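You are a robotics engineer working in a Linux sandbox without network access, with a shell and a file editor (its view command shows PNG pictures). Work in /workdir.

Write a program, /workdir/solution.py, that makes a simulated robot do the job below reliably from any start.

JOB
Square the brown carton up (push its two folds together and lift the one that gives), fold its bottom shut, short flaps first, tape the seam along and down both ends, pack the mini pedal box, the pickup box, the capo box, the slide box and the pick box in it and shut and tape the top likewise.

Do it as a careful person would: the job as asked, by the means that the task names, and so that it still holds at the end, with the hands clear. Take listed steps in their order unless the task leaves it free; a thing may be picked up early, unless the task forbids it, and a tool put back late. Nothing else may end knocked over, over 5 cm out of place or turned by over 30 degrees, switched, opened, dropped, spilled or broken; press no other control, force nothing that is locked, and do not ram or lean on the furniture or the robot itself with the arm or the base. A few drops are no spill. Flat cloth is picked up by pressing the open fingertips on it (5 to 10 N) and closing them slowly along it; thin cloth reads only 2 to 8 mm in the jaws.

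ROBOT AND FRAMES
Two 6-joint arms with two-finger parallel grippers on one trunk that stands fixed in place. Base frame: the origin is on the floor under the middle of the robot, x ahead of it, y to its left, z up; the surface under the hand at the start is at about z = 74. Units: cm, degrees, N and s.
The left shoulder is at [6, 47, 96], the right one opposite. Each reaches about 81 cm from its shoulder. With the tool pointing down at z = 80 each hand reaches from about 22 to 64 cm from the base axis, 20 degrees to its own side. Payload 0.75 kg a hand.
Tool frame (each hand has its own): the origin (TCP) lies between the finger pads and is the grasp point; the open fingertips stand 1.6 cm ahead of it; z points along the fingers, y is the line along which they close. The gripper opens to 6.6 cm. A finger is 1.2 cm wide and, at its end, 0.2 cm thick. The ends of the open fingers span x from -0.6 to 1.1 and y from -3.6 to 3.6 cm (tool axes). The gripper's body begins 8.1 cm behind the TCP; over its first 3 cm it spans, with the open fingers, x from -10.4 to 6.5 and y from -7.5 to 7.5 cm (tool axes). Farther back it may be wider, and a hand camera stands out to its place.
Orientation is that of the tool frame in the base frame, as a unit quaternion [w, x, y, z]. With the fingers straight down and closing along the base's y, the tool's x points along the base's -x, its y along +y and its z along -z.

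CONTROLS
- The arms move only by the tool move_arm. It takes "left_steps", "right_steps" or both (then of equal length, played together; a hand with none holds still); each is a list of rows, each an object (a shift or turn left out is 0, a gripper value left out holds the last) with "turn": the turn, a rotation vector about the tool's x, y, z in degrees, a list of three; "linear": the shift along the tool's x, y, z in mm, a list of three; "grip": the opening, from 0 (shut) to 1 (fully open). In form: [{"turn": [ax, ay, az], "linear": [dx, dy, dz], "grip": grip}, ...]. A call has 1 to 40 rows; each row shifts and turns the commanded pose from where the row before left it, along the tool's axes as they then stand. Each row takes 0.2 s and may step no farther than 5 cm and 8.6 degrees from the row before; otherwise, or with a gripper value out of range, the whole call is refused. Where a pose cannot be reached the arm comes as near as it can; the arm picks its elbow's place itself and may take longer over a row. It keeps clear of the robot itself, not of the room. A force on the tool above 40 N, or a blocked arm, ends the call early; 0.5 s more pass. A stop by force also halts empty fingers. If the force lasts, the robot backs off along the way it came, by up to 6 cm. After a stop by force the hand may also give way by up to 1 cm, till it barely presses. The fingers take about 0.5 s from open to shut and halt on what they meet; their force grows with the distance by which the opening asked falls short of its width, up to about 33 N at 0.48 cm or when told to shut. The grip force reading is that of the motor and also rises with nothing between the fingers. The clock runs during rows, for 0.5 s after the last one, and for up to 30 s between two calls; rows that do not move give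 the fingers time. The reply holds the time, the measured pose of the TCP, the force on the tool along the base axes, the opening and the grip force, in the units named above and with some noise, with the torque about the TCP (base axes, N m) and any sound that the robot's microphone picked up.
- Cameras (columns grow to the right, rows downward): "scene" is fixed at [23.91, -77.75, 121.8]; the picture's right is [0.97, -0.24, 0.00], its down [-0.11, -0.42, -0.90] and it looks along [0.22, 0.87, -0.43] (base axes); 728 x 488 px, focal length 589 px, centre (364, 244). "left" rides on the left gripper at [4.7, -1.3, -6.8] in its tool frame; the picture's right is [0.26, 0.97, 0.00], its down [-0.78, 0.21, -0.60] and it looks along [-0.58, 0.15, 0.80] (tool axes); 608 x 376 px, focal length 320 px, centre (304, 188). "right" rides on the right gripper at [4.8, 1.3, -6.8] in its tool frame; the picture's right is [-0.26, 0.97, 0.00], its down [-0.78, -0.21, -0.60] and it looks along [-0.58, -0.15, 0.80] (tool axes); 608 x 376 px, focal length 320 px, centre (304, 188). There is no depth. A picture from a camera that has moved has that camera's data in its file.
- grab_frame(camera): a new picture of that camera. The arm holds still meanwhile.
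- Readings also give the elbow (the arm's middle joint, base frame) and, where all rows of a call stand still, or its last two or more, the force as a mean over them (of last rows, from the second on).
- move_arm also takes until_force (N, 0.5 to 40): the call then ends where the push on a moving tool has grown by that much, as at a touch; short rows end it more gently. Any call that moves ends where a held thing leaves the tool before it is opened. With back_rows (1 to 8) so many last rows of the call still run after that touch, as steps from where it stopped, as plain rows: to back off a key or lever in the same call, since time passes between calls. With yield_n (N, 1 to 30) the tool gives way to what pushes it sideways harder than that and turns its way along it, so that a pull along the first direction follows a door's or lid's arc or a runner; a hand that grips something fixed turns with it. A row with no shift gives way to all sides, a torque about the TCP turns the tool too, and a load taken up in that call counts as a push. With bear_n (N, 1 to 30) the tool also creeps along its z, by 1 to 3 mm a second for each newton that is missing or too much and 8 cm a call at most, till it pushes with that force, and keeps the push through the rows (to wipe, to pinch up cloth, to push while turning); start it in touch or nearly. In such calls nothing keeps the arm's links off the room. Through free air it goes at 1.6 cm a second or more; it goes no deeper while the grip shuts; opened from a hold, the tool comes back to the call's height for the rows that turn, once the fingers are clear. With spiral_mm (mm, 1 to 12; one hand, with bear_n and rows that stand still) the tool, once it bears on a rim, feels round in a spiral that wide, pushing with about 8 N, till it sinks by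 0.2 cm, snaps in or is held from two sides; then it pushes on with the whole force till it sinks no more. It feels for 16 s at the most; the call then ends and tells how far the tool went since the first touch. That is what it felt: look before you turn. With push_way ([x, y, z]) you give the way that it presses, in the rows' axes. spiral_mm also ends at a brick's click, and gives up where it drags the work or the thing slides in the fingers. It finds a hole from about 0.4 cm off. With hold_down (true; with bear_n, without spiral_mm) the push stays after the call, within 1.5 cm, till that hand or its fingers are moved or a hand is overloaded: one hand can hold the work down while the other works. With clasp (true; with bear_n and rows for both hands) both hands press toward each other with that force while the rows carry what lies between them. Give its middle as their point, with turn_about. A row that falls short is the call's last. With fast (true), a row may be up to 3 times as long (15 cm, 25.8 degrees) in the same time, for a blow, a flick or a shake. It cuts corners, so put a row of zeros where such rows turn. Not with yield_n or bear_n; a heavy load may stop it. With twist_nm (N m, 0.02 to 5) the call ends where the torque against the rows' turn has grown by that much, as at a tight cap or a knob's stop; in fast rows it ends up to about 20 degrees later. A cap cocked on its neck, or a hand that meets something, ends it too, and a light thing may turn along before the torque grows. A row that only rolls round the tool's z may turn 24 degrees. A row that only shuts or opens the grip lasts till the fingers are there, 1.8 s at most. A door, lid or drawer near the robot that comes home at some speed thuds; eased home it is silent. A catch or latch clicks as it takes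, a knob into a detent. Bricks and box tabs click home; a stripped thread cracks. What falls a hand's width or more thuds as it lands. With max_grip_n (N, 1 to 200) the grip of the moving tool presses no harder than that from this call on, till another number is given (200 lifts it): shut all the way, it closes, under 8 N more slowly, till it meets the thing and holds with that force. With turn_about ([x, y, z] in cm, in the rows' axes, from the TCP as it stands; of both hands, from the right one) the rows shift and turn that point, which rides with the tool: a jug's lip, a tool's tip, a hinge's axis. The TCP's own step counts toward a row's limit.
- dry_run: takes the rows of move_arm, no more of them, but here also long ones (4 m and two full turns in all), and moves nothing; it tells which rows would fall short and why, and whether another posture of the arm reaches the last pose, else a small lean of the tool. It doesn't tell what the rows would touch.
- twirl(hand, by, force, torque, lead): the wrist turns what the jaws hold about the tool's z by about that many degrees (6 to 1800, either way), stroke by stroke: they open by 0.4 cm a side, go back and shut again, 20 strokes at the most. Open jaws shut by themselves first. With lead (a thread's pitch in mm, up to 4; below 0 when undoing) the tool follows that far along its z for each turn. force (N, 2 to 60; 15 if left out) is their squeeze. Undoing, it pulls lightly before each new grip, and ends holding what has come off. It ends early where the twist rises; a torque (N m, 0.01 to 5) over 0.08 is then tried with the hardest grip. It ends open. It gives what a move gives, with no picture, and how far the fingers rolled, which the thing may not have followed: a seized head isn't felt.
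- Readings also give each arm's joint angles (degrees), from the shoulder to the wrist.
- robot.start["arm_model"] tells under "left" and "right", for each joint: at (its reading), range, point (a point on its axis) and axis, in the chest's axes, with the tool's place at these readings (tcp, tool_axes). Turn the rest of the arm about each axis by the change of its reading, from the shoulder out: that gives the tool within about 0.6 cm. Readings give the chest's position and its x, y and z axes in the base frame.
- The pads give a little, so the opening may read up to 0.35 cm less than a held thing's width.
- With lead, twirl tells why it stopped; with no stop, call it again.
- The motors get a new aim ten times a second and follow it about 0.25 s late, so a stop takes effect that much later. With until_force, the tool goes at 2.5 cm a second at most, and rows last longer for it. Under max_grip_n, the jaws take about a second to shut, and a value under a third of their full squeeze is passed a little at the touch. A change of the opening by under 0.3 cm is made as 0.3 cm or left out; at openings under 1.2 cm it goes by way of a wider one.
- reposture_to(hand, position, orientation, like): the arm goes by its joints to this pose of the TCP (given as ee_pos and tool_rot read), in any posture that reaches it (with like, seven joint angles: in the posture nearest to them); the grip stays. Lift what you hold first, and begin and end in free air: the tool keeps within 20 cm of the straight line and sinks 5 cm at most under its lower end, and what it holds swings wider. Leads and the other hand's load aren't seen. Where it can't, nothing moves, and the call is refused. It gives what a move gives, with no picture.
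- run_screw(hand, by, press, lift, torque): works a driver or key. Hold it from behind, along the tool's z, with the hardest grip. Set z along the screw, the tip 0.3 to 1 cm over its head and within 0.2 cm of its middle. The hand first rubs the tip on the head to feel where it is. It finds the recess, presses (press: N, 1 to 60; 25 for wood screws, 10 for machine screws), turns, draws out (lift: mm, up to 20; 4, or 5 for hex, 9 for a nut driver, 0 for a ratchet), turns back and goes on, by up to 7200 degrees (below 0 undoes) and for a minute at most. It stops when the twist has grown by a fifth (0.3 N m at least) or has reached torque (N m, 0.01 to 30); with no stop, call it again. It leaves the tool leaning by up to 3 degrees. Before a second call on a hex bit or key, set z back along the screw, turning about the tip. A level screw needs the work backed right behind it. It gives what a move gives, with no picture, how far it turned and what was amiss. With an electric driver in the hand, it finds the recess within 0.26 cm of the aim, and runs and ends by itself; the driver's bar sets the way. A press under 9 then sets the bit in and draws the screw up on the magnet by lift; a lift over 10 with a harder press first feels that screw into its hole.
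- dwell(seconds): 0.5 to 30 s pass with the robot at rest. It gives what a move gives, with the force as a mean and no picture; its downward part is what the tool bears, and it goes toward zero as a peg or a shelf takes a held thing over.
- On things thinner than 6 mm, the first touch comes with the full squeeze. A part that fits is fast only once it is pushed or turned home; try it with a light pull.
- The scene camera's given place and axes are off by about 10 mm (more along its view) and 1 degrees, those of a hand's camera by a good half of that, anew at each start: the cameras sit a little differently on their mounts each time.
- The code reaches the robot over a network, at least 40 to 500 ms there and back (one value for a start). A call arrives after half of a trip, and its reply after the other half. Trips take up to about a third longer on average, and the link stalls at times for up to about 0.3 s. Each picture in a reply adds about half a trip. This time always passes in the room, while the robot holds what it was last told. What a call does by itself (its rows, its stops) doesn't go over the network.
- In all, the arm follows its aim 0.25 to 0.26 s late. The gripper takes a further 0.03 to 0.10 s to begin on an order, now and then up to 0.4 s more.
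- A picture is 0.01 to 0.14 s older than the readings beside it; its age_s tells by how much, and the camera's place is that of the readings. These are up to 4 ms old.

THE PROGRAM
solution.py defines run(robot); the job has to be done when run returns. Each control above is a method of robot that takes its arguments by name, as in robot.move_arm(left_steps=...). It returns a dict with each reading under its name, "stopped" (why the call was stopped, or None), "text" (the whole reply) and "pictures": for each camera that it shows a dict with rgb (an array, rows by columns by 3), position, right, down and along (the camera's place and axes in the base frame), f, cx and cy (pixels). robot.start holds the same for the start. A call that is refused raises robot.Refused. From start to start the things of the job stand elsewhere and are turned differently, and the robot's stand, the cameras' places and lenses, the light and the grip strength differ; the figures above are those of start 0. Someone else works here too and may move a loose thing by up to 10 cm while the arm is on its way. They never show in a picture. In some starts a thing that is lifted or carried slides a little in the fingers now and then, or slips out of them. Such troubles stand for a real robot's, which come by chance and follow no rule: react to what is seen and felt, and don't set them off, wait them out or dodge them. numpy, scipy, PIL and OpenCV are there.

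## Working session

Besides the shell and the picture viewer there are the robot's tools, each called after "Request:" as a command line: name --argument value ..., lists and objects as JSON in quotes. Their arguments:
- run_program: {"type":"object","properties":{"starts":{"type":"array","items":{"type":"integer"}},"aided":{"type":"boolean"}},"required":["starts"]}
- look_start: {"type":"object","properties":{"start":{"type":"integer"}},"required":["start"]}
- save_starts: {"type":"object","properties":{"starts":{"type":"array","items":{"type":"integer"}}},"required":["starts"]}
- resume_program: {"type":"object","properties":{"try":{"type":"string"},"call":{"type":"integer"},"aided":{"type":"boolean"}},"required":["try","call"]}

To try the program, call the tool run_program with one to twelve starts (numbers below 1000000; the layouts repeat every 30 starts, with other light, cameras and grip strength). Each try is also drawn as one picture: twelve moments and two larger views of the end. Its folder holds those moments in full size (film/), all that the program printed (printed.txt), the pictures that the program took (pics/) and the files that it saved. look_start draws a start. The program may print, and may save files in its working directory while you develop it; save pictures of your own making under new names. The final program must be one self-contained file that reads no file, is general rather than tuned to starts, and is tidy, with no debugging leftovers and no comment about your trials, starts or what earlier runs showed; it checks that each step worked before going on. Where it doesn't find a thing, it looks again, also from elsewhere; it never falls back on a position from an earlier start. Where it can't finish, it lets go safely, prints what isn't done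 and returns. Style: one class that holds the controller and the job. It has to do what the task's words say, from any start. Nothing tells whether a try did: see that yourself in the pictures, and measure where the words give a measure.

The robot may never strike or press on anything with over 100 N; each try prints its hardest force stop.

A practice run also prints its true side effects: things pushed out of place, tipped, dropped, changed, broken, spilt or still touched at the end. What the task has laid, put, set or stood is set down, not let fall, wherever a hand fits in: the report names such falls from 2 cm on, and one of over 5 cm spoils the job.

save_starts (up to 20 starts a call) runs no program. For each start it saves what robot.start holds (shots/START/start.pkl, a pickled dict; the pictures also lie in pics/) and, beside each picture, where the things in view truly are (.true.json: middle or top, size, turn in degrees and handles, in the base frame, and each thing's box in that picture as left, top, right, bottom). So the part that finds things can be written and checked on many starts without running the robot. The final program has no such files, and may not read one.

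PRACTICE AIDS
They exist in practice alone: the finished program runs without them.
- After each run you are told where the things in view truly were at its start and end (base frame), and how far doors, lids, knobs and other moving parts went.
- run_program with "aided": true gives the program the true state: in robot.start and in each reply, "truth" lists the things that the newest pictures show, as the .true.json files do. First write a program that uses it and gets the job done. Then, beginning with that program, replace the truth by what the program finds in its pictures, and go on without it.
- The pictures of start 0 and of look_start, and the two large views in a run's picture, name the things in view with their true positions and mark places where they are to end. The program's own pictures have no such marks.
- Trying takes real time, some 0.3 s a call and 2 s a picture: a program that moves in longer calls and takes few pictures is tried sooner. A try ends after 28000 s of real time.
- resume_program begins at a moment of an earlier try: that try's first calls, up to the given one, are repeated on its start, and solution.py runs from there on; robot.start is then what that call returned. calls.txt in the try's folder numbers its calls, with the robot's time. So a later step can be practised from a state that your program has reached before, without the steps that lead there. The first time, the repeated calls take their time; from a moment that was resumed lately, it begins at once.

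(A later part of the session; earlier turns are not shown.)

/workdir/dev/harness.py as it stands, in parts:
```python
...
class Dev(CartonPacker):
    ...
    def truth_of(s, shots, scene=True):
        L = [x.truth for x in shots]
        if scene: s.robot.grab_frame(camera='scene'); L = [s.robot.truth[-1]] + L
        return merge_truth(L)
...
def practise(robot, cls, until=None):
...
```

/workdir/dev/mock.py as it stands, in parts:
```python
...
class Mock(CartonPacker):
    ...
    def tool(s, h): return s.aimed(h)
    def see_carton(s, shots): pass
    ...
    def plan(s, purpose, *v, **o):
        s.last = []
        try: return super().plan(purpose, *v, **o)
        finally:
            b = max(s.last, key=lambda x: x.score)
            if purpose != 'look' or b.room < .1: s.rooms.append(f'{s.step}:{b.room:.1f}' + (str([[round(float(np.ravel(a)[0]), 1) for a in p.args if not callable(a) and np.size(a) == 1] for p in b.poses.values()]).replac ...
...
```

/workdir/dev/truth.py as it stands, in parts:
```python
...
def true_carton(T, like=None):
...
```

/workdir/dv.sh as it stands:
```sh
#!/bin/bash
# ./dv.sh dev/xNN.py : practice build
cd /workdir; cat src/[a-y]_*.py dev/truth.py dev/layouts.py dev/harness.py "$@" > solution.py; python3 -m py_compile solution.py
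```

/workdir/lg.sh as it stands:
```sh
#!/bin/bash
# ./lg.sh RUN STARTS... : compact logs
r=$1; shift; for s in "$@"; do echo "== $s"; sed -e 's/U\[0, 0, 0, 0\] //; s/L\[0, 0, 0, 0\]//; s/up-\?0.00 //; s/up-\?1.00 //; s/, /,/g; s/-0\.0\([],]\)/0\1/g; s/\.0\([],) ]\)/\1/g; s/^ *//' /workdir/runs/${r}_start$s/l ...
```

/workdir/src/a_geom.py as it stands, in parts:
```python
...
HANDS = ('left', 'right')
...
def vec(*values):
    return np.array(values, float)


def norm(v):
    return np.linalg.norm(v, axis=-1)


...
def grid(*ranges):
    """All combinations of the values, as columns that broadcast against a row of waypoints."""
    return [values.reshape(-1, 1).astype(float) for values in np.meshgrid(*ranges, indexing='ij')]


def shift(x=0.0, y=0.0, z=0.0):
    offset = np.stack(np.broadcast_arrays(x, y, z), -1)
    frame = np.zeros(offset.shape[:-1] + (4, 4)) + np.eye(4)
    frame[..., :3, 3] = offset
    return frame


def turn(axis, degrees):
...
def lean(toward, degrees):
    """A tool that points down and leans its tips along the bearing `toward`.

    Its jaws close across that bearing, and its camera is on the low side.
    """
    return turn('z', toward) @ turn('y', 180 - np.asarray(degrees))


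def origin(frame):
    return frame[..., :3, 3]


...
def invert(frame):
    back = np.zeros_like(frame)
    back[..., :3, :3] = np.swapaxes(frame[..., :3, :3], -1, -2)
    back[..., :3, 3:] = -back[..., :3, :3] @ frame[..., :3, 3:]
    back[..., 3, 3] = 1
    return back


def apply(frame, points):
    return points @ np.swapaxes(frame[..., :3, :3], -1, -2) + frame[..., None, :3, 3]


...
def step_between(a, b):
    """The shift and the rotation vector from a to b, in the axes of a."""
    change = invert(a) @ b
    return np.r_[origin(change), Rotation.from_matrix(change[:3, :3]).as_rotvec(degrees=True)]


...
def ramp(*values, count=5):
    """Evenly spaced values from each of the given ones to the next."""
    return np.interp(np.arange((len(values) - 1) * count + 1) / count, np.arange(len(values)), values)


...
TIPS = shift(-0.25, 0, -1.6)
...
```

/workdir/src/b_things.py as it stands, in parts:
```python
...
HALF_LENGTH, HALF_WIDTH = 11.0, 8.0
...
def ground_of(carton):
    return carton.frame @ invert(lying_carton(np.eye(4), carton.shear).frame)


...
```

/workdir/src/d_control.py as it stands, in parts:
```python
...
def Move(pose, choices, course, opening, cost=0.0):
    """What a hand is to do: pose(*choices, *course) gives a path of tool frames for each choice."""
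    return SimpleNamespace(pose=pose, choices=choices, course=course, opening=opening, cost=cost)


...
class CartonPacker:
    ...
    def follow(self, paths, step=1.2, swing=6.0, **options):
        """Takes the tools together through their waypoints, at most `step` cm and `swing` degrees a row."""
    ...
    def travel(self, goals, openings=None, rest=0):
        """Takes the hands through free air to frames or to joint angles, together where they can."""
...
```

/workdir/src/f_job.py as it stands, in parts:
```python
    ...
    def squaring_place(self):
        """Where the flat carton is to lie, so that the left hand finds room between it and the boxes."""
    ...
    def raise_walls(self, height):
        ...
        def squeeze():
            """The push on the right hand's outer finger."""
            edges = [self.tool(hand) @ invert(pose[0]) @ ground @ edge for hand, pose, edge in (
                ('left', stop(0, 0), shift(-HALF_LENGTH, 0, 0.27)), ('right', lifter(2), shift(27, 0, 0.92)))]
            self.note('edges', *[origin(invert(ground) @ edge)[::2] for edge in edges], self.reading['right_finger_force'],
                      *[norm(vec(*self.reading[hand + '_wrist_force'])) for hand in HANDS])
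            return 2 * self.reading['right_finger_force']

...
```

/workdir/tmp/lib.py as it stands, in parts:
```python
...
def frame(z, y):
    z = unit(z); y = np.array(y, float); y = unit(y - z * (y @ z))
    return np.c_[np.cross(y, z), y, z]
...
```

Request:
run_program --starts '[3,12,18,0]' --aided true

```text
start 3: the program crashed; ended at 373 s after 157 calls; force stops 0; side effects: order carton back bottom is still touched; order carton front bottom is still touched; order gun is still touched; picture: runs/051_start3/film.png
truly, at the start (base frame, cm): brown carton middle [46.4, -13.6, 74.2], turned -95.0 degrees; mini pedal box middle [57.1, 21.0, 76.6], turned -179.0 degrees; brown carton inside top [42.0, -13.2, 82.3], turned -95.0 degrees; pickup box middle [43.1, 20.8, 76.0], turned -179.0 degrees; capo box middle [59.9, 30.2, 75.6], turned 179.0 degrees; slide box middle [49.1, 30.1, 76.0], turned 179.0 degrees; pick box middle [39.3, 29.9, 75.4], turned -178.0 degrees; brown carton left bottom flap middle [38.0, -9.8, 74.8], turned to 0.0 degrees (shut 90.0, open 0.0); brown carton front bottom flap middle [37.3, -12.7, 74.2], turned to 0.0 degrees (shut 90.0, open 0.0); brown carton left wall middle [46.7, -10.6, 74.8], turned to 2.0 degrees (shut 90.0, open 0.0); blue order tray middle [49.8, 25.5, 74.6], turned 91.0 degrees; brown carton back bottom flap middle [35.9, -28.7, 75.1], turned to 0.0 degrees (shut 90.0, open 0.0); brown carton right bottom flap middle [36.0, -31.7, 74.5], turned to -0.0 degrees (shut 90.0, open 0.0); brown carton back wall middle [45.0, -29.5, 75.1], turned to 178.0 degrees (shut 90.0, open 0.0); brown carton left top flap middle [55.4, -11.3, 74.8], turned to 0.0 degrees (shut 90.0, open 0.0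); brown carton front top flap middle [55.5, -14.4, 74.2], turned to 0.0 degrees (shut 90.0, open 0.0)
truly, at the end (base frame, cm): brown carton middle [42.5, -5.6, 87.1], turned 137.0 degrees; mini pedal box middle [57.1, 21.0, 76.6], turned -179.0 degrees; brown carton inside top [37.0, -11.7, 91.6], turned 137.0 degrees; pickup box middle [43.1, 20.8, 76.0], turned -179.0 degrees; capo box middle [59.9, 30.2, 75.6], turned 179.0 degrees; slide box middle [49.1, 30.1, 76.0], turned 179.0 degrees; pick box middle [39.3, 29.9, 75.4], turned -178.0 degrees; brown carton right bottom flap middle [31.8, -6.8, 91.8], turned to 90.0 degrees (shut 90.0, open 0.0); brown carton front bottom flap middle [39.8, -8.6, 92.2], turned to 90.3 degrees (shut 90.0, open 0.0); brown carton back bottom flap middle [34.2, -14.7, 92.2], turned to 90.3 degrees (shut 90.0, open 0.0); red tape gun middle [51.8, -25.3, 99.2], turned 144.0 degrees; brown carton right wall middle [28.8, -4.1, 87.1], turned to 90.2 degrees (shut 90.0, open 0.0); brown carton left bottom flap middle [42.2, -16.5, 91.8], turned to 90.0 degrees (shut 90.0, open 0.0); brown carton back wall middle [31.5, -17.7, 87.1], turned to 89.8 degrees (shut 90.0, open 0.0); brown carton right top flap middle [28.8, -4.1, 78.4], turned to 0.2 degrees (shut 90.0, open 0.0); brown carton front top flap middle [42.5, -5.6, 78.0], turned to 0.0 degrees (shut 90.0, open 0.0)
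truly, parts that move: brown carton left bottom flap turns from 90 (shut) to 0 (open) degrees: 0 at the start, 0 to 148.2 on the way, 90 at the end; brown carton front bottom flap turns from 90 (shut) to 0 (open) degrees: 0 at the start, 0 to 90.3 on the way, 90.3 at the end; brown carton left wall turns from 90 (shut) to 0 (open) degrees: 2 at the start, 2 to 135 on the way, 90.2 at the end; brown carton back bottom flap turns from 90 (shut) to 0 (open) degrees: 0 at the start, -7.1 to 90.3 on the way, 90.3 at the end; brown carton right bottom flap turns from 90 (shut) to 0 (open) degrees: -0 at the start, -0 to 134.1 on the way, 90 at the end; brown carton back wall turns from 90 (shut) to 0 (open) degrees: 178 at the start, 45 to 178 on the way, 89.8 at the end; brown carton left top flap turns from 90 (shut) to 0 (open) degrees: 0 at the start, 0 to 0 on the way, 0 at the end; brown carton front top flap turns from 90 (shut) to 0 (open) degrees: 0 at the start, -0.1 to 2.6 on the way, 0 at the end
   pts 437 top err 0.00 ground (46.4,-13.6,74.0,-95) gun (45.7,-46.8,76.9,-8) rel (33.2,2.2,2.9,87)
   grip [-4.5 -2.   0.7] phi 45.5 2.17
room:26@59 place:34@73 square:44@101 stand:97@223 short:112@260 long:124@292 gun:136@328 inhand:142@348 tape:150@360 end 372
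Traceback (most recent call last):
  File "solution.py", line 1457, in run
    def run(robot): practise(robot, X)
                    ~~~~~~~~^^^^^^^^^^
  File "solution.py", line 1448, in practise
    j.step = name; step()
                   ~~~~^^
  File "solution.py", line 1278, in tape_seam
    roll((end + 3, -5.5, 102), (end, -5.5, 102), step=1.5)
    ~~~~^^^^^^^^^^^^^^^^^^^^^^^^^^^^^^^^^^^^^^^^^^^^^^^^^^
  File "solution.py", line 1270, in roll
    self.note('roll', points[-1])
    ~~~~~~~~~^^^^^^^^^^^^^^^^^^^^
  File "solution.py", line 1406, in note
    print('  ', s.robot.n, *[np.round(x * 1.0, 2) if not isinstance(x, str) else x for x in a], 'e', *err.values(), 'F', *[[round(x) for x in s.reading[h + '_wrist_force']] for h in HANDS],
                                      ~~^~~~~
TypeError: can't multiply sequence by non-int of type 'float'

start 12: the program ran to its end; ended at 187 s after 90 calls; force stops 1, the hardest at 51 N; side effects: order carton right is still touched; order carton back is still touched; order carton left is still touched; picture: runs/051_start12/film.png
truly, at the start (base frame, cm): brown carton middle [42.4, -23.2, 74.2], turned -91.0 degrees; mini pedal box middle [54.3, 17.9, 76.6], turned -114.0 degrees; brown carton inside top [37.9, -23.1, 82.3], turned -91.0 degrees; pickup box middle [48.6, 5.1, 76.0], turned -114.0 degrees; capo box middle [47.2, 24.4, 75.6], turned -116.0 degrees; slide box middle [42.8, 14.6, 76.0], turned -116.0 degrees; pick box middle [38.7, 5.6, 75.4], turned -113.0 degrees; blue order tray middle [47.2, 13.2, 74.6], turned 156.0 degrees; brown carton left bottom flap middle [33.7, -20.0, 74.8], turned to 0.0 degrees (shut 90.0, open 0.0); brown carton front bottom flap middle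 [33.3, -23.0, 74.2], turned to 0.0 degrees (shut 90.0, open 0.0); brown carton left wall middle [42.5, -20.2, 74.8], turned to 2.0 degrees (shut 90.0, open 0.0); brown carton back bottom flap middle [33.0, -39.0, 75.1], turned to 0.0 degrees (shut 90.0, open 0.0); brown carton back wall middle [42.1, -39.2, 75.1], turned to 178.0 degrees (shut 90.0, open 0.0); brown carton left top flap middle [51.2, -20.3, 74.8], turned to 0.0 degrees (shut 90.0, open 0.0); brown carton front top flap middle [51.5, -23.3, 74.2], turned to 0.0 degrees (shut 90.0, open 0.0); brown carton right bottom flap middle [33.3, -42.0, 74.5], turned to -0.0 degrees (shut 90.0, open 0.0)
truly, at the end (base frame, cm): brown carton middle [36.2, -26.1, 74.2], turned -94.0 degrees; mini pedal box middle [54.3, 17.9, 76.6], turned -114.0 degrees; brown carton inside top [31.8, -25.8, 82.4], turned -94.0 degrees; pickup box middle [48.6, 5.1, 76.0], turned -114.0 degrees; capo box middle [47.2, 24.4, 75.6], turned -116.0 degrees; slide box middle [42.8, 14.6, 76.0], turned -116.0 degrees; pick box middle [38.7, 5.6, 75.4], turned -113.0 degrees; brown carton left wall middle [36.9, -16.5, 82.3], turned to 78.9 degrees (shut 90.0, open 0.0); brown carton back wall middle [36.1, -29.2, 90.3], turned to 101.1 degrees (shut 90.0, open 0.0); brown carton right wall middle [35.4, -38.8, 82.2], turned to 78.9 degrees (shut 90.0, open 0.0); brown carton left bottom flap middle [28.2, -15.9, 82.3], turned to 0.2 degrees (shut 90.0, open 0.0); brown carton left top flap middle [45.6, -17.1, 82.2], turned to 0.2 degrees (shut 90.0, open 0.0); brown carton back top flap middle [45.2, -29.8, 90.2], turned to 0.1 degrees (shut 90.0, open 0.0); brown carton right top flap middle [44.1, -39.4, 82.2], turned to 0.1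 degrees (shut 90.0, open 0.0); brown carton back bottom flap middle [26.9, -28.6, 90.3], turned to 0.2 degrees (shut 90.0, open 0.0); brown carton right bottom flap middle [26.7, -38.2, 82.2], turned to 0.0 degrees (shut 90.0, open 0.0)
truly, parts that move: brown carton left bottom flap turns from 90 (shut) to 0 (open) degrees: 0 at the start, 0 to 0.2 on the way, 0.2 at the end; brown carton front bottom flap turns from 90 (shut) to 0 (open) degrees: 0 at the start, 0 to 0.1 on the way, 0.1 at the end; brown carton left wall turns from 90 (shut) to 0 (open) degrees: 2 at the start, 2 to 79 on the way, 78.9 at the end; brown carton back bottom flap turns from 90 (shut) to 0 (open) degrees: 0 at the start, 0 to 0.2 on the way, 0.2 at the end; brown carton back wall turns from 90 (shut) to 0 (open) degrees: 178 at the start, 101 to 178 on the way, 101.1 at the end; brown carton left top flap turns from 90 (shut) to 0 (open) degrees: 0 at the start, 0 to 0.2 on the way, 0.2 at the end; brown carton front top flap turns from 90 (shut) to 0 (open) degrees: 0 at the start, 0 to 0.4 on the way, 0.4 at the end; brown carton right bottom flap turns from 90 (shut) to 0 (open) degrees: -0 at the start, -0 to -0 on the way, 0 at the end
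   pts 498 top err 0.01 ground (42.4,-23.2,74.0,-91) gun (41.5,-63.0,76.9,0) rel (39.8,-0.2,2.9,91)
  STOP 90 stopped in row 4 (right hand): the force on the tool passed its limit at 51 N (the readings are from after the stop); the commanded pose is now the me
TROUBLE in square stopped in row 4 (right hand): the force on the tool passed its limit at 51 N (the readings are from after the stop); the commanded pose is now the measured one 1040
room:26@54 place:27@56 square:37@79 end 187

start 18: the program ran to its end; ended at 148 s after 78 calls; force stops 0; side effects: none; picture: runs/051_start18/film.png
truly, at the start (base frame, cm): mini pedal box middle [41.1, -1.5, 76.6], turned 124.0 degrees; brown carton inside top [27.5, -29.3, 82.3], turned -107.0 degrees; pickup box middle [33.3, 10.1, 76.0], turned 124.0 degrees; capo box middle [50.4, 1.1, 75.6], turned 122.0 degrees; slide box middle [44.4, 10.1, 76.0], turned 122.0 degrees; pick box middle [38.9, 18.3, 75.4], turned 125.0 degrees; brown carton left wall middle [32.6, -27.7, 74.8], turned to 2.0 degrees (shut 90.0, open 0.0); brown carton left top flap middle [41.0, -30.2, 74.8], turned to 0.0 degrees (shut 90.0, open 0.0); brown carton left bottom flap middle [24.2, -25.2, 74.8], turned to 0.0 degrees (shut 90.0, open 0.0); brown carton front top flap middle [40.5, -33.2, 74.2], turned to 0.0 degrees (shut 90.0, open 0.0); brown carton front bottom flap middle [23.0, -28.0, 74.2], turned to 0.0 degrees (shut 90.0, open 0.0); brown carton back wall middle [27.1, -45.9, 75.1], turned to 178.0 degrees (shut 90.0, open 0.0); brown carton back top flap middle [35.8, -48.5, 75.1], turned to 0.0 degrees (shut 90.0, open 0.0); brown carton back bottom flap middle [18.3, -43.3, 75.1], turned to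 0.0 degrees (shut 90.0, open 0.0); brown carton right wall middle [26.2, -48.8, 74.5], turned to 2.0 degrees (shut 90.0, open 0.0); brown carton right top flap middle [34.6, -51.3, 74.5], turned to -0.0 degrees (shut 90.0, open 0.0)
truly, at the end (base frame, cm): brown carton middle [35.5, -30.1, 74.2], turned -94.0 degrees; mini pedal box middle [41.1, -1.5, 76.6], turned 124.0 degrees; brown carton inside top [31.0, -29.8, 82.3], turned -94.0 degrees; pickup box middle [33.3, 10.1, 76.0], turned 124.0 degrees; capo box middle [50.4, 1.1, 75.6], turned 122.0 degrees; slide box middle [44.4, 10.1, 76.0], turned 122.0 degrees; pick box middle [38.9, 18.3, 75.4], turned 125.0 degrees; brown carton left wall middle [35.7, -27.1, 74.8], turned to 2.0 degrees (shut 90.0, open 0.0); brown carton back bottom flap middle [25.2, -45.4, 75.1], turned to 0.0 degrees (shut 90.0, open 0.0); brown carton left bottom flap middle [27.0, -26.5, 74.8], turned to 0.0 degrees (shut 90.0, open 0.0); brown carton right bottom flap middle [25.4, -48.4, 74.5], turned to 0.0 degrees (shut 90.0, open 0.0); brown carton left top flap middle [44.4, -27.8, 74.8], turned to 0.0 degrees (shut 90.0, open 0.0); brown carton back wall middle [34.3, -46.1, 75.1], turned to 178.0 degrees (shut 90.0, open 0.0); brown carton front bottom flap middle [26.4, -29.5, 74.2], turned to 0.1 degrees (shut 90.0, open 0.0); brown carton right wall middle [34.1, -49.1, 74.5], turned to 2.0 degrees (shut 90.0, open 0.0); brown carton front top flap middle [44.6, -30.8, 74.2], turned to 0.0 degrees (shut 90.0, open 0.0)
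truly, parts that move: brown carton left wall turns from 90 (shut) to 0 (open) degrees: 2 at the start, 2 to 2 on the way, 2 at the end; brown carton left top flap turns from 90 (shut) to 0 (open) degrees: 0 at the start, 0 to 0 on the way, 0 at the end; brown carton left bottom flap turns from 90 (shut) to 0 (open) degrees: 0 at the start, 0 to 0 on the way, 0 at the end; brown carton front top flap turns from 90 (shut) to 0 (open) degrees: 0 at the start, 0 to 0 on the way, 0 at the end; brown carton front bottom flap turns from 90 (shut) to 0 (open) degrees: 0 at the start, 0 to 0.1 on the way, 0.1 at the end; brown carton back wall turns from 90 (shut) to 0 (open) degrees: 178 at the start, 178 to 178 on the way, 178 at the end; brown carton back top flap turns from 90 (shut) to 0 (open) degrees: 0 at the start, 0 to 0 on the way, 0 at the end; brown carton back bottom flap turns from 90 (shut) to 0 (open) degrees: 0 at the start, 0 to 0 on the way, 0 at the end
   pts 373 top err 0.01 ground (31.7,-30.6,74.0,-107) gun (37.5,-67.2,76.9,0) rel (33.4,16.1,2.9,107)
TROUBLE in square there is no room to square the carton up 1055
room:28@56 place:36@67 square:46@91 end 147

start 0: the program crashed; ended at 355 s after 162 calls; force stops 0; side effects: order carton back bottom is still touched; order carton front bottom is still touched; order gun is still touched; picture: runs/051_start0/film.png
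truly, at the start (base frame, cm): brown carton middle [43.8, -6.6, 74.2], turned -98.0 degrees; mini pedal box middle [48.1, 26.8, 76.6], turned -7.0 degrees; brown carton inside top [39.4, -6.0, 82.3], turned -98.0 degrees; pickup box middle [62.0, 25.0, 76.0], turned -7.0 degrees; capo box middle [44.0, 18.0, 75.6], turned -9.0 degrees; slide box middle [54.7, 16.7, 76.0], turned -9.0 degrees; pick box middle [64.4, 15.5, 75.4], turned -6.0 degrees; brown carton front bottom flap middle [34.8, -5.3, 74.2], turned to 0.0 degrees (shut 90.0, open 0.0); brown carton left bottom flap middle [35.6, -2.4, 74.8], turned to 0.0 degrees (shut 90.0, open 0.0); brown carton back bottom flap middle [32.5, -21.2, 75.1], turned to 0.0 degrees (shut 90.0, open 0.0); brown carton left wall middle [44.2, -3.7, 74.8], turned to 2.0 degrees (shut 90.0, open 0.0); brown carton back wall middle [41.5, -22.5, 75.1], turned to 178.0 degrees (shut 90.0, open 0.0); brown carton right bottom flap middle [32.4, -24.2, 74.5], turned to -0.0 degrees (shut 90.0, open 0.0); brown carton right wall middle [41.1, -25.5, 74.5], turned to 2.0 degrees (shut 90.0, open 0.0); brown carton left top flap middle [52.9, -4.9, 74.8], turned to 0.0 degrees (shut 90.0, open 0.0); brown carton front top flap middle [52.9, -8.0, 74.2], turned to 0.0 degrees (shut 90.0, open 0.0)
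truly, at the end (base frame, cm): brown carton middle [46.3, -8.2, 87.1], turned 138.0 degrees; brown carton inside top [40.8, -14.3, 91.6], turned 138.0 degrees; pickup box middle [62.0, 25.0, 76.0], turned -7.0 degrees; capo box middle [44.0, 18.0, 75.6], turned -9.0 degrees; slide box middle [54.7, 16.7, 76.0], turned -9.0 degrees; pick box middle [64.4, 15.5, 75.4], turned -6.0 degrees; brown carton right bottom flap middle [35.5, -9.5, 91.8], turned to 90.0 degrees (shut 90.0, open 0.0); brown carton front bottom flap middle [43.6, -11.2, 92.2], turned to 90.3 degrees (shut 90.0, open 0.0); brown carton back bottom flap middle [38.1, -17.3, 92.2], turned to 90.3 degrees (shut 90.0, open 0.0); red tape gun middle [56.4, -27.9, 99.3], turned 141.0 degrees; brown carton left bottom flap middle [46.1, -19.0, 91.8], turned to 90.0 degrees (shut 90.0, open 0.0); brown carton right wall middle [32.5, -6.8, 87.1], turned to 89.9 degrees (shut 90.0, open 0.0); brown carton back wall middle [35.4, -20.3, 87.1], turned to 90.1 degrees (shut 90.0, open 0.0); brown carton left wall middle [49.1, -21.8, 87.1], turned to 89.9 degrees (shut 90.0, open 0.0); brown carton right top flap middle [32.5, -6.8, 78.4], turned to 0.0 degrees (shut 90.0, open 0.0); brown carton front top flap middle [46.3, -8.2, 78.0], turned to 0.4 degrees (shut 90.0, open 0.0)
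truly, parts that move: brown carton front bottom flap turns from 90 (shut) to 0 (open) degrees: 0 at the start, -1.5 to 90.3 on the way, 90.3 at the end; brown carton left bottom flap turns from 90 (shut) to 0 (open) degrees: 0 at the start, 0 to 140.6 on the way, 90 at the end; brown carton back bottom flap turns from 90 (shut) to 0 (open) degrees: 0 at the start, -6.2 to 90.3 on the way, 90.3 at the end; brown carton left wall turns from 90 (shut) to 0 (open) degrees: 2 at the start, 2 to 135 on the way, 89.9 at the end; brown carton back wall turns from 90 (shut) to 0 (open) degrees: 178 at the start, 45 to 178 on the way, 90.1 at the end; brown carton right bottom flap turns from 90 (shut) to 0 (open) degrees: -0 at the start, -0 to 142.1 on the way, 90 at the end; brown carton right wall turns from 90 (shut) to 0 (open) degrees: 2 at the start, 2 to 135 on the way, 89.9 at the end; brown carton left top flap turns from 90 (shut) to 0 (open) degrees: 0 at the start, 0 to 0.4 on the way, 0.4 at the end
   pts 557 top err -0.00 ground (43.8,-6.7,74.0,-98) gun (43.3,-41.7,76.9,-13) rel (34.8,4.5,2.9,85)
   grip [-4.7 -2.   0.3] phi 41.8 2.17
room:26@52 place:34@65 square:53@113 stand:102@216 short:117@253 long:129@283 gun:141@315 inhand:147@333 tape:155@344 end 355
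Traceback (most recent call last):
  File "solution.py", line 1457, in run
    def run(robot): practise(robot, X)
                    ~~~~~~~~^^^^^^^^^^
  File "solution.py", line 1448, in practise
    j.step = name; step()
                   ~~~~^^
  File "solution.py", line 1278, in tape_seam
    roll((end + 3, -5.5, 102), (end, -5.5, 102), step=1.5)
    ~~~~^^^^^^^^^^^^^^^^^^^^^^^^^^^^^^^^^^^^^^^^^^^^^^^^^^
  File "solution.py", line 1270, in roll
    self.note('roll', points[-1])
    ~~~~~~~~~^^^^^^^^^^^^^^^^^^^^
  File "solution.py", line 1406, in note
    print('  ', s.robot.n, *[np.round(x * 1.0, 2) if not isinstance(x, str) else x for x in a], 'e', *err.values(), 'F', *[[round(x) for x in s.reading[h + '_wrist_force']] for h in HANDS],
                                      ~~^~~~~
TypeError: can't multiply sequence by non-int of type 'float'
```

```bash
cd /workdir && sed -i 's/np.round(x \* 1.0, 2)/np.round(np.array(x) * 1.0, 2)/' dev/harness.py && ./lg.sh 051 3 12 18 0 | sed 's/ e \[.*\] (/ (/' | cut -c1-150
```

```text
== 3
30 handle 2.23 (45.7,-21.3,74.6,-95) sh2 
carton (39.3,-18.4,74.6,-96) sh2 
47 edges [-11.61,0.16] [27.56,1.07] 0.4 15.54 9.87
48 edges [-10.93,0.13] [26.81,0.99] 2.2 20.34 13.63
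49 edges [-11.06,0.13] [26.58,0.95] 6.1 22.03 21.8
50 edges [-11.26,0.12] [26.35,0.94] 9 23.31 27.35
51 edges [-11.43,0.14] [26.12,0.93] 10 22.52 30.24
52 edges [-11.5,0.13] [26.04,0.91] 10.9 23.62 31.49
53 edges [-11.57,0.15] [25.81,3.46] 11.3 23.94 24.19
54 edges [-11.55,0.16] [25.2,8.47] 4.1 19.41 11.77
57 shut 0 (38.7,-16.7,74.6,-95) sh2 
carton (38.7,-16.7,74.6,-95) sh2 
carton (38.9,-18.6,74.6,-94) sh2 
74 edges [-11.67,0.17] [27.67,0.78] 0.1 17.28 10.29
75 edges [-10.92,0.13] [26.81,0.82] 2.8 20.69 12.57
76 edges [-10.93,0.12] [26.65,0.81] 7.1 22.72 24.26
77 edges [-11.05,0.14] [26.51,0.78] 9.2 24.07 28.21
78 edges [-11.22,0.12] [26.33,0.77] 10.1 23.89 30.86
79 edges [-11.26,0.13] [26.23,0.75] 10.2 23.89 32.74
80 edges [-11.28,0.14] [26.13,0.69] 12.2 25.28 34.57
81 edges [-11.35,0.13] [25.87,3.32] 11.9 25.47 27.77
82 edges [-11.06,0.16] [24.86,8.34] 2.3 16.34 8.27
85 upright -0.15 (39.3,-10.8,82.4,-94) sh83 
87 left gone (39.3,-10.8,82.3,-93) sh83 
89 over (39.7,-5.3,80,-92) sh135 
carton (38.7,-12.9,82.3,-92) sh82 
102 pinch 0.31 (38.8,-12.8,82.4,-92) up0.04 sh82 U[0,0,-7,0] 
105 stood 0.25 (36.5,-12.6,87.3,-39) sh98 
carton (36.4,-12.5,87.1,-38) sh82 L[0,0,1,0]
117 shorts (36.1,-12.5,87.1,-38) sh87 U[0,148,0,134] L[0,0,1,0]
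carton (36,-12.7,87.1,-38) sh88 U[0,90,0,81] L[0,0,1,0]
128 half (37,-11.6,87.1,-41) sh90 U[24,90,21,83] L[-1,0,2,0]
131 longs (36.8,-11.6,87.1,-43) sh91 U[90,90,90,90] L[2,0,0,0]
140 handle 2.17 (36.7,-11.6,87.1,-43) sh91 U[53,90,53,88] 
carton (36.7,-11.6,87.1,-43) sh91 U[53,90,53,88] L[0,0,1,0]
155 held (37,-11.7,87.1,-43) sh90 U[90,90,90,90] 
== 12
carton (35.7,-32.3,74.6,-90) sh2 
40 edges [-11.63,0.14] [27.66,0.82] 0.2 16.4 6.67
41 edges [-10.74,0.07] [26.98,0.79] 3.8 26.81 14.94
42 edges [-10.89,0.1] [26.73,0.91] 7.4 26.27 22.0
43 edges [-10.94,0.08] [26.57,0.99] 9.8 26.16 26.21
44 edges [-10.99,0.13] [26.5,1.03] 10.3 26.35 26.02
45 edges [-11.02,0.08] [26.45,1] 11.8 27.99 29.21
46 edges [-11.06,0.08] [26.23,3.89] 11.4 26.68 27.5
47 edges [-11.05,0.08] [25.63,8.43] 5.7 21.85 14.47
50 shut 0 (34.8,-31.1,74.6,-92) sh2 
carton (34.8,-31.1,74.6,-92) sh2 
57 edges [-11.66,0.17] [27.57,0.65] 0 14.72 7.09
58 edges [-10.8,0.1] [26.89,0.6] 2.9 23.2 13.64
59 edges [-11.07,0.09] [26.54,0.82] 6.4 29.63 19.84
60 edges [-11.16,0.11] [26.33,0.85] 10.7 28.43 25.21
61 edges [-11.18,0.11] [26.16,3.69] 9.6 26.77 22.71
62 edges [-11.16,0.11] [25.49,8.35] 6.1 25.02 16.8
65 shut -0.15 (34.2,-29.7,74.6,-93) sh2 
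carton (34.2,-29.7,74.6,-93) sh2 
carton (35.2,-34.3,74.6,-93) sh2 
81 edges [-11.64,0.07] [27.68,0.99] 0.1 17.57 6.46
82 edges [-10.82,0.06] [26.99,1.09] 2.6 22.4 15.74
83 edges [-10.94,0.08] [26.72,1.25] 6.4 24.96 21.02
84 edges [-11.2,0.15] [26.4,1.28] 8.5 25.01 25.33
85 edges [-11.38,0.06] [26.19,1.29] 10 26.04 27.33
86 edges [-11.5,0.08] [26.07,1.31] 10.6 24.69 27.67
87 edges [-11.53,0.07] [25.66,4.15] 9.7 24.63 22.3
88 edges [-10.9,0.07] [24.98,8.54] 2.3 14.75 10.1
== 18
32 handle 2.17 (29.4,-38.2,74.6,-107) sh2 
carton (34.5,-35.7,74.6,-94) sh2 
49 edges [-11.45,0.19] [27.67,0.77] 0.1 19.88 6.6
50 edges [-10.63,0.19] [27.11,0.96] 3.7 28.69 15.34
51 edges [-10.89,0.19] [26.78,1.08] 7.2 26.47 21.87
52 edges [-11.08,0.21] [26.53,1.11] 8.9 33.1 24.91
53 edges [-11.26,0.2] [26.34,1.08] 10.9 31.41 27.17
54 edges [-11.35,0.21] [26,3.89] 10.4 28.92 23.75
55 edges [-11.37,0.19] [25.35,8.59] 4 22.25 12.75
58 shut 0 (34.7,-36.8,74.6,-94) sh2 
carton (34.7,-36.8,74.6,-94) sh2 
65 edges [-11.52,0.18] [27.61,0.78] 0 17.1 6.1
66 edges [-10.63,0.21] [27.17,0.96] 3.8 30.09 16.13
67 edges [-10.87,0.21] [26.85,1.08] 6.7 32.77 21.14
68 edges [-11.18,0.19] [26.5,1.15] 9.8 30.75 23.94
69 edges [-11.31,0.18] [26.35,1.12] 10.5 31.8 28.07
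70 edges [-11.44,0.18] [26.07,3.95] 9.8 27.93 22.85
71 edges [-11.41,0.19] [25.32,8.55] 4.9 22.62 13.32
74 shut -0.15 (34.9,-38.1,74.6,-94) sh2 
carton (34.9,-38.1,74.6,-94) sh2 
== 0
30 handle 2.17 (42.7,-14.6,74.7,-98) sh2 
carton (37.7,-19.6,74.6,-98) sh2 
carton (36.8,-20.3,74.6,-96) sh2 
56 edges [-11.62,0.19] [27.62,0.96] 0.1 13.45 6.65
57 edges [-10.81,0.17] [26.76,0.95] 2.1 17.61 12.31
58 edges [-10.92,0.19] [26.51,0.88] 6.5 20.41 22.89
59 edges [-11.15,0.2] [26.24,0.83] 9.1 22.91 28.51
60 edges [-11.17,0.19] [26.06,0.66] 11.2 22.32 28.84
61 edges [-11.17,0.19] [25.79,3.33] 9.9 22.35 23.33
62 edges [-10.92,0.19] [24.36,8.35] 0.1 14.88 9.09
65 upright 0 (37.1,-20.3,74.7,-96) sh2 
67 left gone (37.1,-20.3,74.7,-96) sh2 
69 over (37.1,-20.3,74.7,-96) sh2 
carton (37.1,-20.3,74.7,-96) sh2 
79 edges [-11.63,0.2] [27.74,0.72] 0 15.58 10.2
80 edges [-10.82,0.19] [26.74,0.76] 1.7 17.55 9.55
81 edges [-11.08,0.19] [26.34,0.65] 6 20.78 17.96
82 edges [-11.4,0.2] [25.99,0.6] 7.8 20.25 23.27
83 edges [-11.53,0.18] [25.76,0.57] 9.5 22.5 29.36
84 edges [-11.69,0.18] [25.61,0.57] 10 23.36 27.24
85 edges [-11.76,0.19] [25.49,0.56] 11.2 23.96 31.34
86 edges [-11.88,0.2] [25.13,3.11] 10.9 23.27 26.03
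87 edges [-11.33,0.21] [24.7,8.1] 2.1 14.45 9.1
90 upright -0.15 (38.2,-13.3,82.3,-98) sh80 
92 left gone (38.2,-13.2,82.2,-97) sh80 
94 over (38.8,-7.9,80,-97) sh135 
carton (39.1,-23.3,82.3,-73) sh83 U[0,0,0,1] 
107 pinch 0.29 (39.7,-23.2,82.6,-72) up0.05 sh83 U[0,0,-6,1] 
110 stood 0.24 (40.5,-13.9,87.2,-40) sh81 U[0,1,0,0] L[0,0,1,0]
carton (40.5,-13.9,87.1,-40) sh81 U[0,1,0,0] L[0,0,1,0]
122 shorts (41.1,-14,87.1,-41) sh89 U[-1,141,-1,142] L[0,0,1,0]
carton (40.9,-14.3,87.1,-41) sh88 U[-1,85,-1,86] L[1,0,1,0]
133 half (41.1,-14.1,87.1,-42) sh89 U[30,85,22,86] L[0,0,1,0]
136 longs (41.2,-14,87.1,-42) sh90 U[90,90,90,90] L[-1,0,2,0]
145 handle 2.17 (40.9,-14.2,87.1,-42) sh90 U[53,87,53,87] L[1,0,0,0]
carton (40.9,-14.2,87.1,-42) sh90 U[53,87,53,87] L[1,0,0,0]
160 held (40.8,-14.3,87.1,-42) sh90 U[90,90,90,90] L[1,0,0,0]
```

```bash
cd /workdir && cat > dev/x3.py <<'EOF'
CORNERS = np.array([(x, y, 0) for x in (-0.6, 0.6) for y in (-0.2, 0.2)])
class X(Dev):
    NOTES = ()
    def trial(self, target, height, slant=16):
        ground, first, opening = ground_of(self.carton), 2, 5.5
        def stop(bearing, roll, gap=0, up=0):
            tips = lean(bearing, 42) @ turn('z', roll); c = apply(tips, CORNERS)
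            return ground @ shift(-HALF_LENGTH - gap - c[..., 0].max(-1), 0, up - c[..., 2].min(-1)) @ tips @ TIPS
        def lifter(roll, tilt, gap=0, up=0):
            edge = shift(-11) @ turn('y', -np.asarray(tilt)) @ shift(38 + gap, 0, 0.92) @ turn('y', tilt) @ shift(0, 0, up)
            return ground @ edge @ lean(180, slant) @ shift(-opening / 2) @ turn('z', roll) @ TIPS
        bearing, roll = stops = grid(range(-21, 36, 7), np.r_[np.arange(-120, -59, 3), np.arange(60, 121, 3)])
        c = apply(lean(bearing, 42) @ turn('z', roll), CORNERS)[:, 0]; lead = c[np.arange(len(c)), (c[..., 0] + .001 * c[..., 2]).argmax(-1), 2] - c[..., 2].min(-1)
        moves = {'left': Move(stop, stops, (vec(1.5, 1, -.6), vec(6, 0, 0)), 0, np.abs(bearing) / 40 + 10 * np.abs(lead - target)[:, None]),
                 'right': Move(lifter, grid((-90, 90)), (vec(0, 0, 12), vec(1, 0, 0), vec(6, 0, 0)), opening)}
        poses = self.plan('pop', moves, touch=('table', 'carton')); stop, lifter = poses['left'], poses['right']
        def edge(): return origin(invert(ground) @ self.tool('right') @ invert(lifter(0)[0]) @ ground @ shift(27, 0, .92))
        def low(): return apply(invert(ground) @ self.tool('left') @ invert(TIPS), CORNERS)[:, 2].min()
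        F = lambda: 2 * self.reading['right_finger_force']
        self.travel({'left': stop(1.5, 5)[0], 'right': lifter(0, 1.5, 5)[0]}, {'left': 0, 'right': opening})
        self.follow({'left': stop(vec(1.5, 1.1), vec(1.8, 0.8)), 'right': lifter(0, vec(1.5, 1.1), vec(1, 0))}, rest=1, free=True)
        self.follow({'left': stop(0.7, -0.4), 'right': lifter(0, 1.1, -1.3)}, step=0.3, rest=1)
        table, l0 = edge()[2], low()
        aim = height + (table + .05); want = .92 + aim
        self.follow({'right': lifter(0, vec(1.1, 1, .7), aim + vec(.6, .2, 0))}, step=0.3, rest=1)
        e1 = edge()[2]; aim -= e1 - want
        self.follow({'left': stop(0.1, -0.4), 'right': lifter(0, 0.2, aim)}, step=0.2, rest=1)
        e2 = edge()[2]; aim -= e2 - want
        self.follow({'left': stop(-.6, -0.4), 'right': lifter(0, -0.6, aim)}, step=0.3, rest=1)
        e3, gap, Fs = edge()[2], -.6, [F()]
        self.follow({'right': lifter(ramp(0, 11), gap, aim)}, step=0.8, rest=1); Fs.append(F())
        popped = Fs[-1] < .5 * Fs[0]
        while not popped and F() < 23 and gap > -3.7:
            gap -= .35; self.follow({'right': lifter(11, gap, aim)}, step=0.35, rest=1); Fs.append(F()); popped = Fs[-1] < max(Fs) - 2
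        c = true_carton(self.truth_of([]), self.carton)
        print(f'A{target} B{height} s{slant} args{[int(a[0]) for a in stop.args]} l0 {l0:.2f} table {table:.2f} e', *[f'{e - want:.2f}' for e in (e1, e2, e3)], 'F', *[f'{f:.0f}' for f in Fs], f'sh{c.shear:.0f} z{c.frame[2, 3]:.1f}', file=open('log.txt', 'a'))
        self.follow({'right': lifter(ramp(11, .5, count=3), ramp(-.9, -.3, count=3), aim)}, step=1.5)
        self.follow({'left': stop(vec(1, 1.5), vec(0.3, 4)), 'right': lifter(0, vec(1, 1), vec(1, 5))}, step=2.5, free=True)
        if c.shear > 3:
            self.follow({'right': lifter(0, vec(-6, -6), vec(6, -.3))}, step=1.5, rest=3); self.follow({'right': lifter(0, -6, 5)}, step=2.5, free=True)
    def trials(s):
        for a, b in [(.45, -.1), (.27, -.1), (.6, -.1), (.45, -.3), (.45, .1), (.27, .1), (.45, -.5), (.45, -.1)]:
            s.see_carton([]); s.place_flat_carton()
            try: s.trial(a, b)
            except Trouble as e: print('trouble', a, b, str(e)[:60], file=open('log.txt', 'a')); s.follow({hand: shift(0, 0, 6) @ s.tool(hand) for hand in HANDS}, free=True)
    def place_flat_carton(s):
        off = step_between(ground_of(s.carton), s.squaring_place())
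        if norm(off[:2]) > 3.5 or abs(off[5]) > 7: super().place_flat_carton()
    def steps(s):
        L = super().steps(); return L[:3] + [('trials', s.trials)]
def run(robot): practise(robot, X)
EOF
./dv.sh dev/x3.py
```

```text
(no output)
```

Request:
run_program --starts '[3,12,0]' --aided true

```text
start 3: the program ran to its end; ended at 404 s after 195 calls; force stops 0; side effects: none; picture: runs/052_start3/film.png
truly, at the start (base frame, cm): brown carton middle [46.4, -13.6, 74.2], turned -95.0 degrees; mini pedal box middle [57.1, 21.0, 76.6], turned -179.0 degrees; brown carton inside top [42.0, -13.2, 82.3], turned -95.0 degrees; pickup box middle [43.1, 20.8, 76.0], turned -179.0 degrees; capo box middle [59.9, 30.2, 75.6], turned 179.0 degrees; slide box middle [49.1, 30.1, 76.0], turned 179.0 degrees; pick box middle [39.3, 29.9, 75.4], turned -178.0 degrees; brown carton left bottom flap middle [38.0, -9.8, 74.8], turned to 0.0 degrees (shut 90.0, open 0.0); brown carton front bottom flap middle [37.3, -12.7, 74.2], turned to 0.0 degrees (shut 90.0, open 0.0); brown carton left wall middle [46.7, -10.6, 74.8], turned to 2.0 degrees (shut 90.0, open 0.0); blue order tray middle [49.8, 25.5, 74.6], turned 91.0 degrees; brown carton back bottom flap middle [35.9, -28.7, 75.1], turned to 0.0 degrees (shut 90.0, open 0.0); brown carton right bottom flap middle [36.0, -31.7, 74.5], turned to -0.0 degrees (shut 90.0, open 0.0); brown carton back wall middle [45.0, -29.5, 75.1], turned to 178.0 degrees (shut 90.0, open 0.0); brown carton left top flap middle [55.4, -11.3, 74.8], turned to 0.0 degrees (shut 90.0, open 0.0); brown carton front top flap middle [55.5, -14.4, 74.2], turned to 0.0 degrees (shut 90.0, open 0.0)
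truly, at the end (base frame, cm): brown carton middle [39.8, -10.4, 74.2], turned -96.0 degrees; mini pedal box middle [57.1, 21.0, 76.6], turned -179.0 degrees; brown carton inside top [35.4, -9.9, 82.3], turned -96.0 degrees; pickup box middle [43.1, 20.8, 76.0], turned -179.0 degrees; capo box middle [59.9, 30.2, 75.6], turned 179.0 degrees; slide box middle [49.1, 30.1, 76.0], turned 179.0 degrees; pick box middle [39.3, 29.9, 75.4], turned -178.0 degrees; brown carton back wall middle [38.1, -26.2, 75.3], turned to 177.2 degrees (shut 90.0, open 0.0); brown carton back top flap middle [47.2, -27.2, 75.3], turned to 0.0 degrees (shut 90.0, open 0.0); brown carton left wall middle [40.1, -7.4, 74.9], turned to 2.8 degrees (shut 90.0, open 0.0); brown carton back bottom flap middle [29.1, -25.3, 75.3], turned to 0.0 degrees (shut 90.0, open 0.0); brown carton left bottom flap middle [31.4, -6.4, 74.9], turned to 0.0 degrees (shut 90.0, open 0.0); brown carton left top flap middle [48.8, -8.3, 74.9], turned to 0.0 degrees (shut 90.0, open 0.0); brown carton front bottom flap middle [30.7, -9.4, 74.2], turned to 0.3 degrees (shut 90.0, open 0.0); brown carton front top flap middle [48.9, -11.3, 74.2], turned to 0.3 degrees (shut 90.0, open 0.0); red tape gun middle [46.0, -48.7, 76.9], turned -7.0 degrees
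truly, parts that move: brown carton left bottom flap turns from 90 (shut) to 0 (open) degrees: 0 at the start, 0 to 0 on the way, 0 at the end; brown carton front bottom flap turns from 90 (shut) to 0 (open) degrees: 0 at the start, 0 to 0.3 on the way, 0.3 at the end; brown carton left wall turns from 90 (shut) to 0 (open) degrees: 2 at the start, 2 to 28.5 on the way, 2.8 at the end; brown carton back bottom flap turns from 90 (shut) to 0 (open) degrees: 0 at the start, 0 to 0 on the way, 0 at the end; brown carton right bottom flap turns from 90 (shut) to 0 (open) degrees: -0 at the start, -0 to 0.3 on the way, 0.3 at the end; brown carton back wall turns from 90 (shut) to 0 (open) degrees: 178 at the start, 151.5 to 178 on the way, 177.2 at the end; brown carton left top flap turns from 90 (shut) to 0 (open) degrees: 0 at the start, 0 to 0 on the way, 0 at the end; brown carton front top flap turns from 90 (shut) to 0 (open) degrees: 0 at the start, 0 to 0.4 on the way, 0.3 at the end
   pts 411 top err 0.00 ground (46.4,-13.6,74.0,-95) gun (45.7,-46.8,76.9,-8) rel (33.2,2.2,2.9,87)
room:26@58 place:33@71 trials:43@99 end 404

start 12: the program ran to its end; ended at 299 s after 162 calls; force stops 0; side effects: none; picture: runs/052_start12/film.png
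truly, at the start (base frame, cm): brown carton middle [42.4, -23.2, 74.2], turned -91.0 degrees; mini pedal box middle [54.3, 17.9, 76.6], turned -114.0 degrees; brown carton inside top [37.9, -23.1, 82.3], turned -91.0 degrees; pickup box middle [48.6, 5.1, 76.0], turned -114.0 degrees; capo box middle [47.2, 24.4, 75.6], turned -116.0 degrees; slide box middle [42.8, 14.6, 76.0], turned -116.0 degrees; pick box middle [38.7, 5.6, 75.4], turned -113.0 degrees; blue order tray middle [47.2, 13.2, 74.6], turned 156.0 degrees; brown carton left bottom flap middle [33.7, -20.0, 74.8], turned to 0.0 degrees (shut 90.0, open 0.0); brown carton front bottom flap middle [33.3, -23.0, 74.2], turned to 0.0 degrees (shut 90.0, open 0.0); brown carton left wall middle [42.5, -20.2, 74.8], turned to 2.0 degrees (shut 90.0, open 0.0); brown carton back bottom flap middle [33.0, -39.0, 75.1], turned to 0.0 degrees (shut 90.0, open 0.0); brown carton back wall middle [42.1, -39.2, 75.1], turned to 178.0 degrees (shut 90.0, open 0.0); brown carton left top flap middle [51.2, -20.3, 74.8], turned to 0.0 degrees (shut 90.0, open 0.0); brown carton front top flap middle [51.5, -23.3, 74.2], turned to 0.0 degrees (shut 90.0, open 0.0); brown carton right bottom flap middle [33.3, -42.0, 74.5], turned to -0.0 degrees (shut 90.0, open 0.0)
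truly, at the end (base frame, cm): brown carton middle [37.3, -25.4, 74.2], turned -94.0 degrees; mini pedal box middle [54.3, 17.9, 76.6], turned -114.0 degrees; brown carton inside top [32.9, -25.0, 82.3], turned -94.0 degrees; pickup box middle [48.6, 5.1, 76.0], turned -114.0 degrees; capo box middle [47.2, 24.4, 75.6], turned -116.0 degrees; slide box middle [42.8, 14.6, 76.0], turned -116.0 degrees; pick box middle [38.7, 5.6, 75.4], turned -113.0 degrees; brown carton back wall middle [36.1, -41.3, 75.2], turned to 177.9 degrees (shut 90.0, open 0.0); brown carton back top flap middle [45.2, -42.0, 75.2], turned to 0.0 degrees (shut 90.0, open 0.0); brown carton back bottom flap middle [27.0, -40.6, 75.2], turned to 0.0 degrees (shut 90.0, open 0.0); brown carton left wall middle [37.6, -22.4, 74.9], turned to 2.1 degrees (shut 90.0, open 0.0); brown carton left bottom flap middle [28.9, -21.7, 74.9], turned to 0.0 degrees (shut 90.0, open 0.0); brown carton left top flap middle [46.3, -23.0, 74.9], turned to 0.0 degrees (shut 90.0, open 0.0); brown carton front bottom flap middle [28.2, -24.7, 74.2], turned to 0.1 degrees (shut 90.0, open 0.0); brown carton front top flap middle [46.5, -26.1, 74.2], turned to 0.2 degrees (shut 90.0, open 0.0); red tape gun middle [41.5, -63.0, 76.9], turned 0.0 degrees
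truly, parts that move: brown carton left bottom flap turns from 90 (shut) to 0 (open) degrees: 0 at the start, 0 to 0 on the way, 0 at the end; brown carton front bottom flap turns from 90 (shut) to 0 (open) degrees: 0 at the start, 0 to 0.1 on the way, 0.1 at the end; brown carton left wall turns from 90 (shut) to 0 (open) degrees: 2 at the start, 2 to 31.1 on the way, 2.1 at the end; brown carton back bottom flap turns from 90 (shut) to 0 (open) degrees: 0 at the start, 0 to 0 on the way, 0 at the end; brown carton back wall turns from 90 (shut) to 0 (open) degrees: 178 at the start, 148.9 to 178 on the way, 177.9 at the end; brown carton left top flap turns from 90 (shut) to 0 (open) degrees: 0 at the start, 0 to 0 on the way, 0 at the end; brown carton front top flap turns from 90 (shut) to 0 (open) degrees: 0 at the start, 0 to 0.2 on the way, 0.2 at the end; brown carton right bottom flap turns from 90 (shut) to 0 (open) degrees: -0 at the start, -0 to 0.1 on the way, 0 at the end
   pts 539 top err 0.02 ground (42.4,-23.2,74.0,-91) gun (41.5,-63.0,76.9,0) rel (39.8,-0.2,2.9,91)
room:26@54 place:27@55 trials:37@79 end 299

start 0: the program ran to its end; ended at 375 s after 210 calls; force stops 0; side effects: none; picture: runs/052_start0/film.png
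truly, at the start (base frame, cm): brown carton middle [43.8, -6.6, 74.2], turned -98.0 degrees; mini pedal box middle [48.1, 26.8, 76.6], turned -7.0 degrees; brown carton inside top [39.4, -6.0, 82.3], turned -98.0 degrees; pickup box middle [62.0, 25.0, 76.0], turned -7.0 degrees; capo box middle [44.0, 18.0, 75.6], turned -9.0 degrees; slide box middle [54.7, 16.7, 76.0], turned -9.0 degrees; pick box middle [64.4, 15.5, 75.4], turned -6.0 degrees; brown carton front bottom flap middle [34.8, -5.3, 74.2], turned to 0.0 degrees (shut 90.0, open 0.0); brown carton left bottom flap middle [35.6, -2.4, 74.8], turned to 0.0 degrees (shut 90.0, open 0.0); brown carton back bottom flap middle [32.5, -21.2, 75.1], turned to 0.0 degrees (shut 90.0, open 0.0); brown carton left wall middle [44.2, -3.7, 74.8], turned to 2.0 degrees (shut 90.0, open 0.0); brown carton back wall middle [41.5, -22.5, 75.1], turned to 178.0 degrees (shut 90.0, open 0.0); brown carton right bottom flap middle [32.4, -24.2, 74.5], turned to -0.0 degrees (shut 90.0, open 0.0); brown carton right wall middle [41.1, -25.5, 74.5], turned to 2.0 degrees (shut 90.0, open 0.0); brown carton left top flap middle [52.9, -4.9, 74.8], turned to 0.0 degrees (shut 90.0, open 0.0); brown carton front top flap middle [52.9, -8.0, 74.2], turned to 0.0 degrees (shut 90.0, open 0.0)
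truly, at the end (base frame, cm): brown carton middle [37.8, -12.8, 74.2], turned -97.0 degrees; brown carton inside top [33.4, -12.2, 82.3], turned -97.0 degrees; pickup box middle [62.0, 25.0, 76.0], turned -7.0 degrees; capo box middle [44.0, 18.0, 75.6], turned -9.0 degrees; slide box middle [54.7, 16.7, 76.0], turned -9.0 degrees; pick box middle [64.4, 15.5, 75.4], turned -6.0 degrees; brown carton back wall middle [35.9, -28.6, 75.2], turned to 177.9 degrees (shut 90.0, open 0.0); brown carton back top flap middle [45.0, -29.7, 75.2], turned to 0.0 degrees (shut 90.0, open 0.0); brown carton left wall middle [38.2, -9.8, 74.9], turned to 2.1 degrees (shut 90.0, open 0.0); brown carton back bottom flap middle [26.9, -27.6, 75.2], turned to 0.0 degrees (shut 90.0, open 0.0); brown carton left top flap middle [46.8, -10.8, 74.9], turned to 0.0 degrees (shut 90.0, open 0.0); brown carton left bottom flap middle [29.5, -8.7, 74.9], turned to 0.0 degrees (shut 90.0, open 0.0); brown carton front top flap middle [46.9, -13.9, 74.2], turned to 0.3 degrees (shut 90.0, open 0.0); brown carton front bottom flap middle [28.7, -11.7, 74.2], turned to 0.2 degrees (shut 90.0, open 0.0); red tape gun middle [43.3, -50.6, 76.9], turned -13.0 degrees; blue order tray middle [54.7, 21.3, 74.6], turned -97.0 degrees
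truly, parts that move: brown carton front bottom flap turns from 90 (shut) to 0 (open) degrees: 0 at the start, 0 to 0.2 on the way, 0.2 at the end; brown carton left bottom flap turns from 90 (shut) to 0 (open) degrees: 0 at the start, 0 to 0 on the way, 0 at the end; brown carton back bottom flap turns from 90 (shut) to 0 (open) degrees: 0 at the start, 0 to 0 on the way, 0 at the end; brown carton left wall turns from 90 (shut) to 0 (open) degrees: 2 at the start, 2 to 30.2 on the way, 2.1 at the end; brown carton back wall turns from 90 (shut) to 0 (open) degrees: 178 at the start, 149.8 to 178 on the way, 177.9 at the end; brown carton right bottom flap turns from 90 (shut) to 0 (open) degrees: -0 at the start, -0 to 0.4 on the way, 0.3 at the end; brown carton right wall turns from 90 (shut) to 0 (open) degrees: 2 at the start, 2 to 29.2 on the way, 2.1 at the end; brown carton left top flap turns from 90 (shut) to 0 (open) degrees: 0 at the start, 0 to 0 on the way, 0 at the end
   pts 508 top err 0.00 ground (43.8,-6.7,74.0,-98) gun (43.3,-41.7,76.9,-13) rel (34.8,4.5,2.9,85)
room:26@51 place:33@64 trials:43@89 end 375
```

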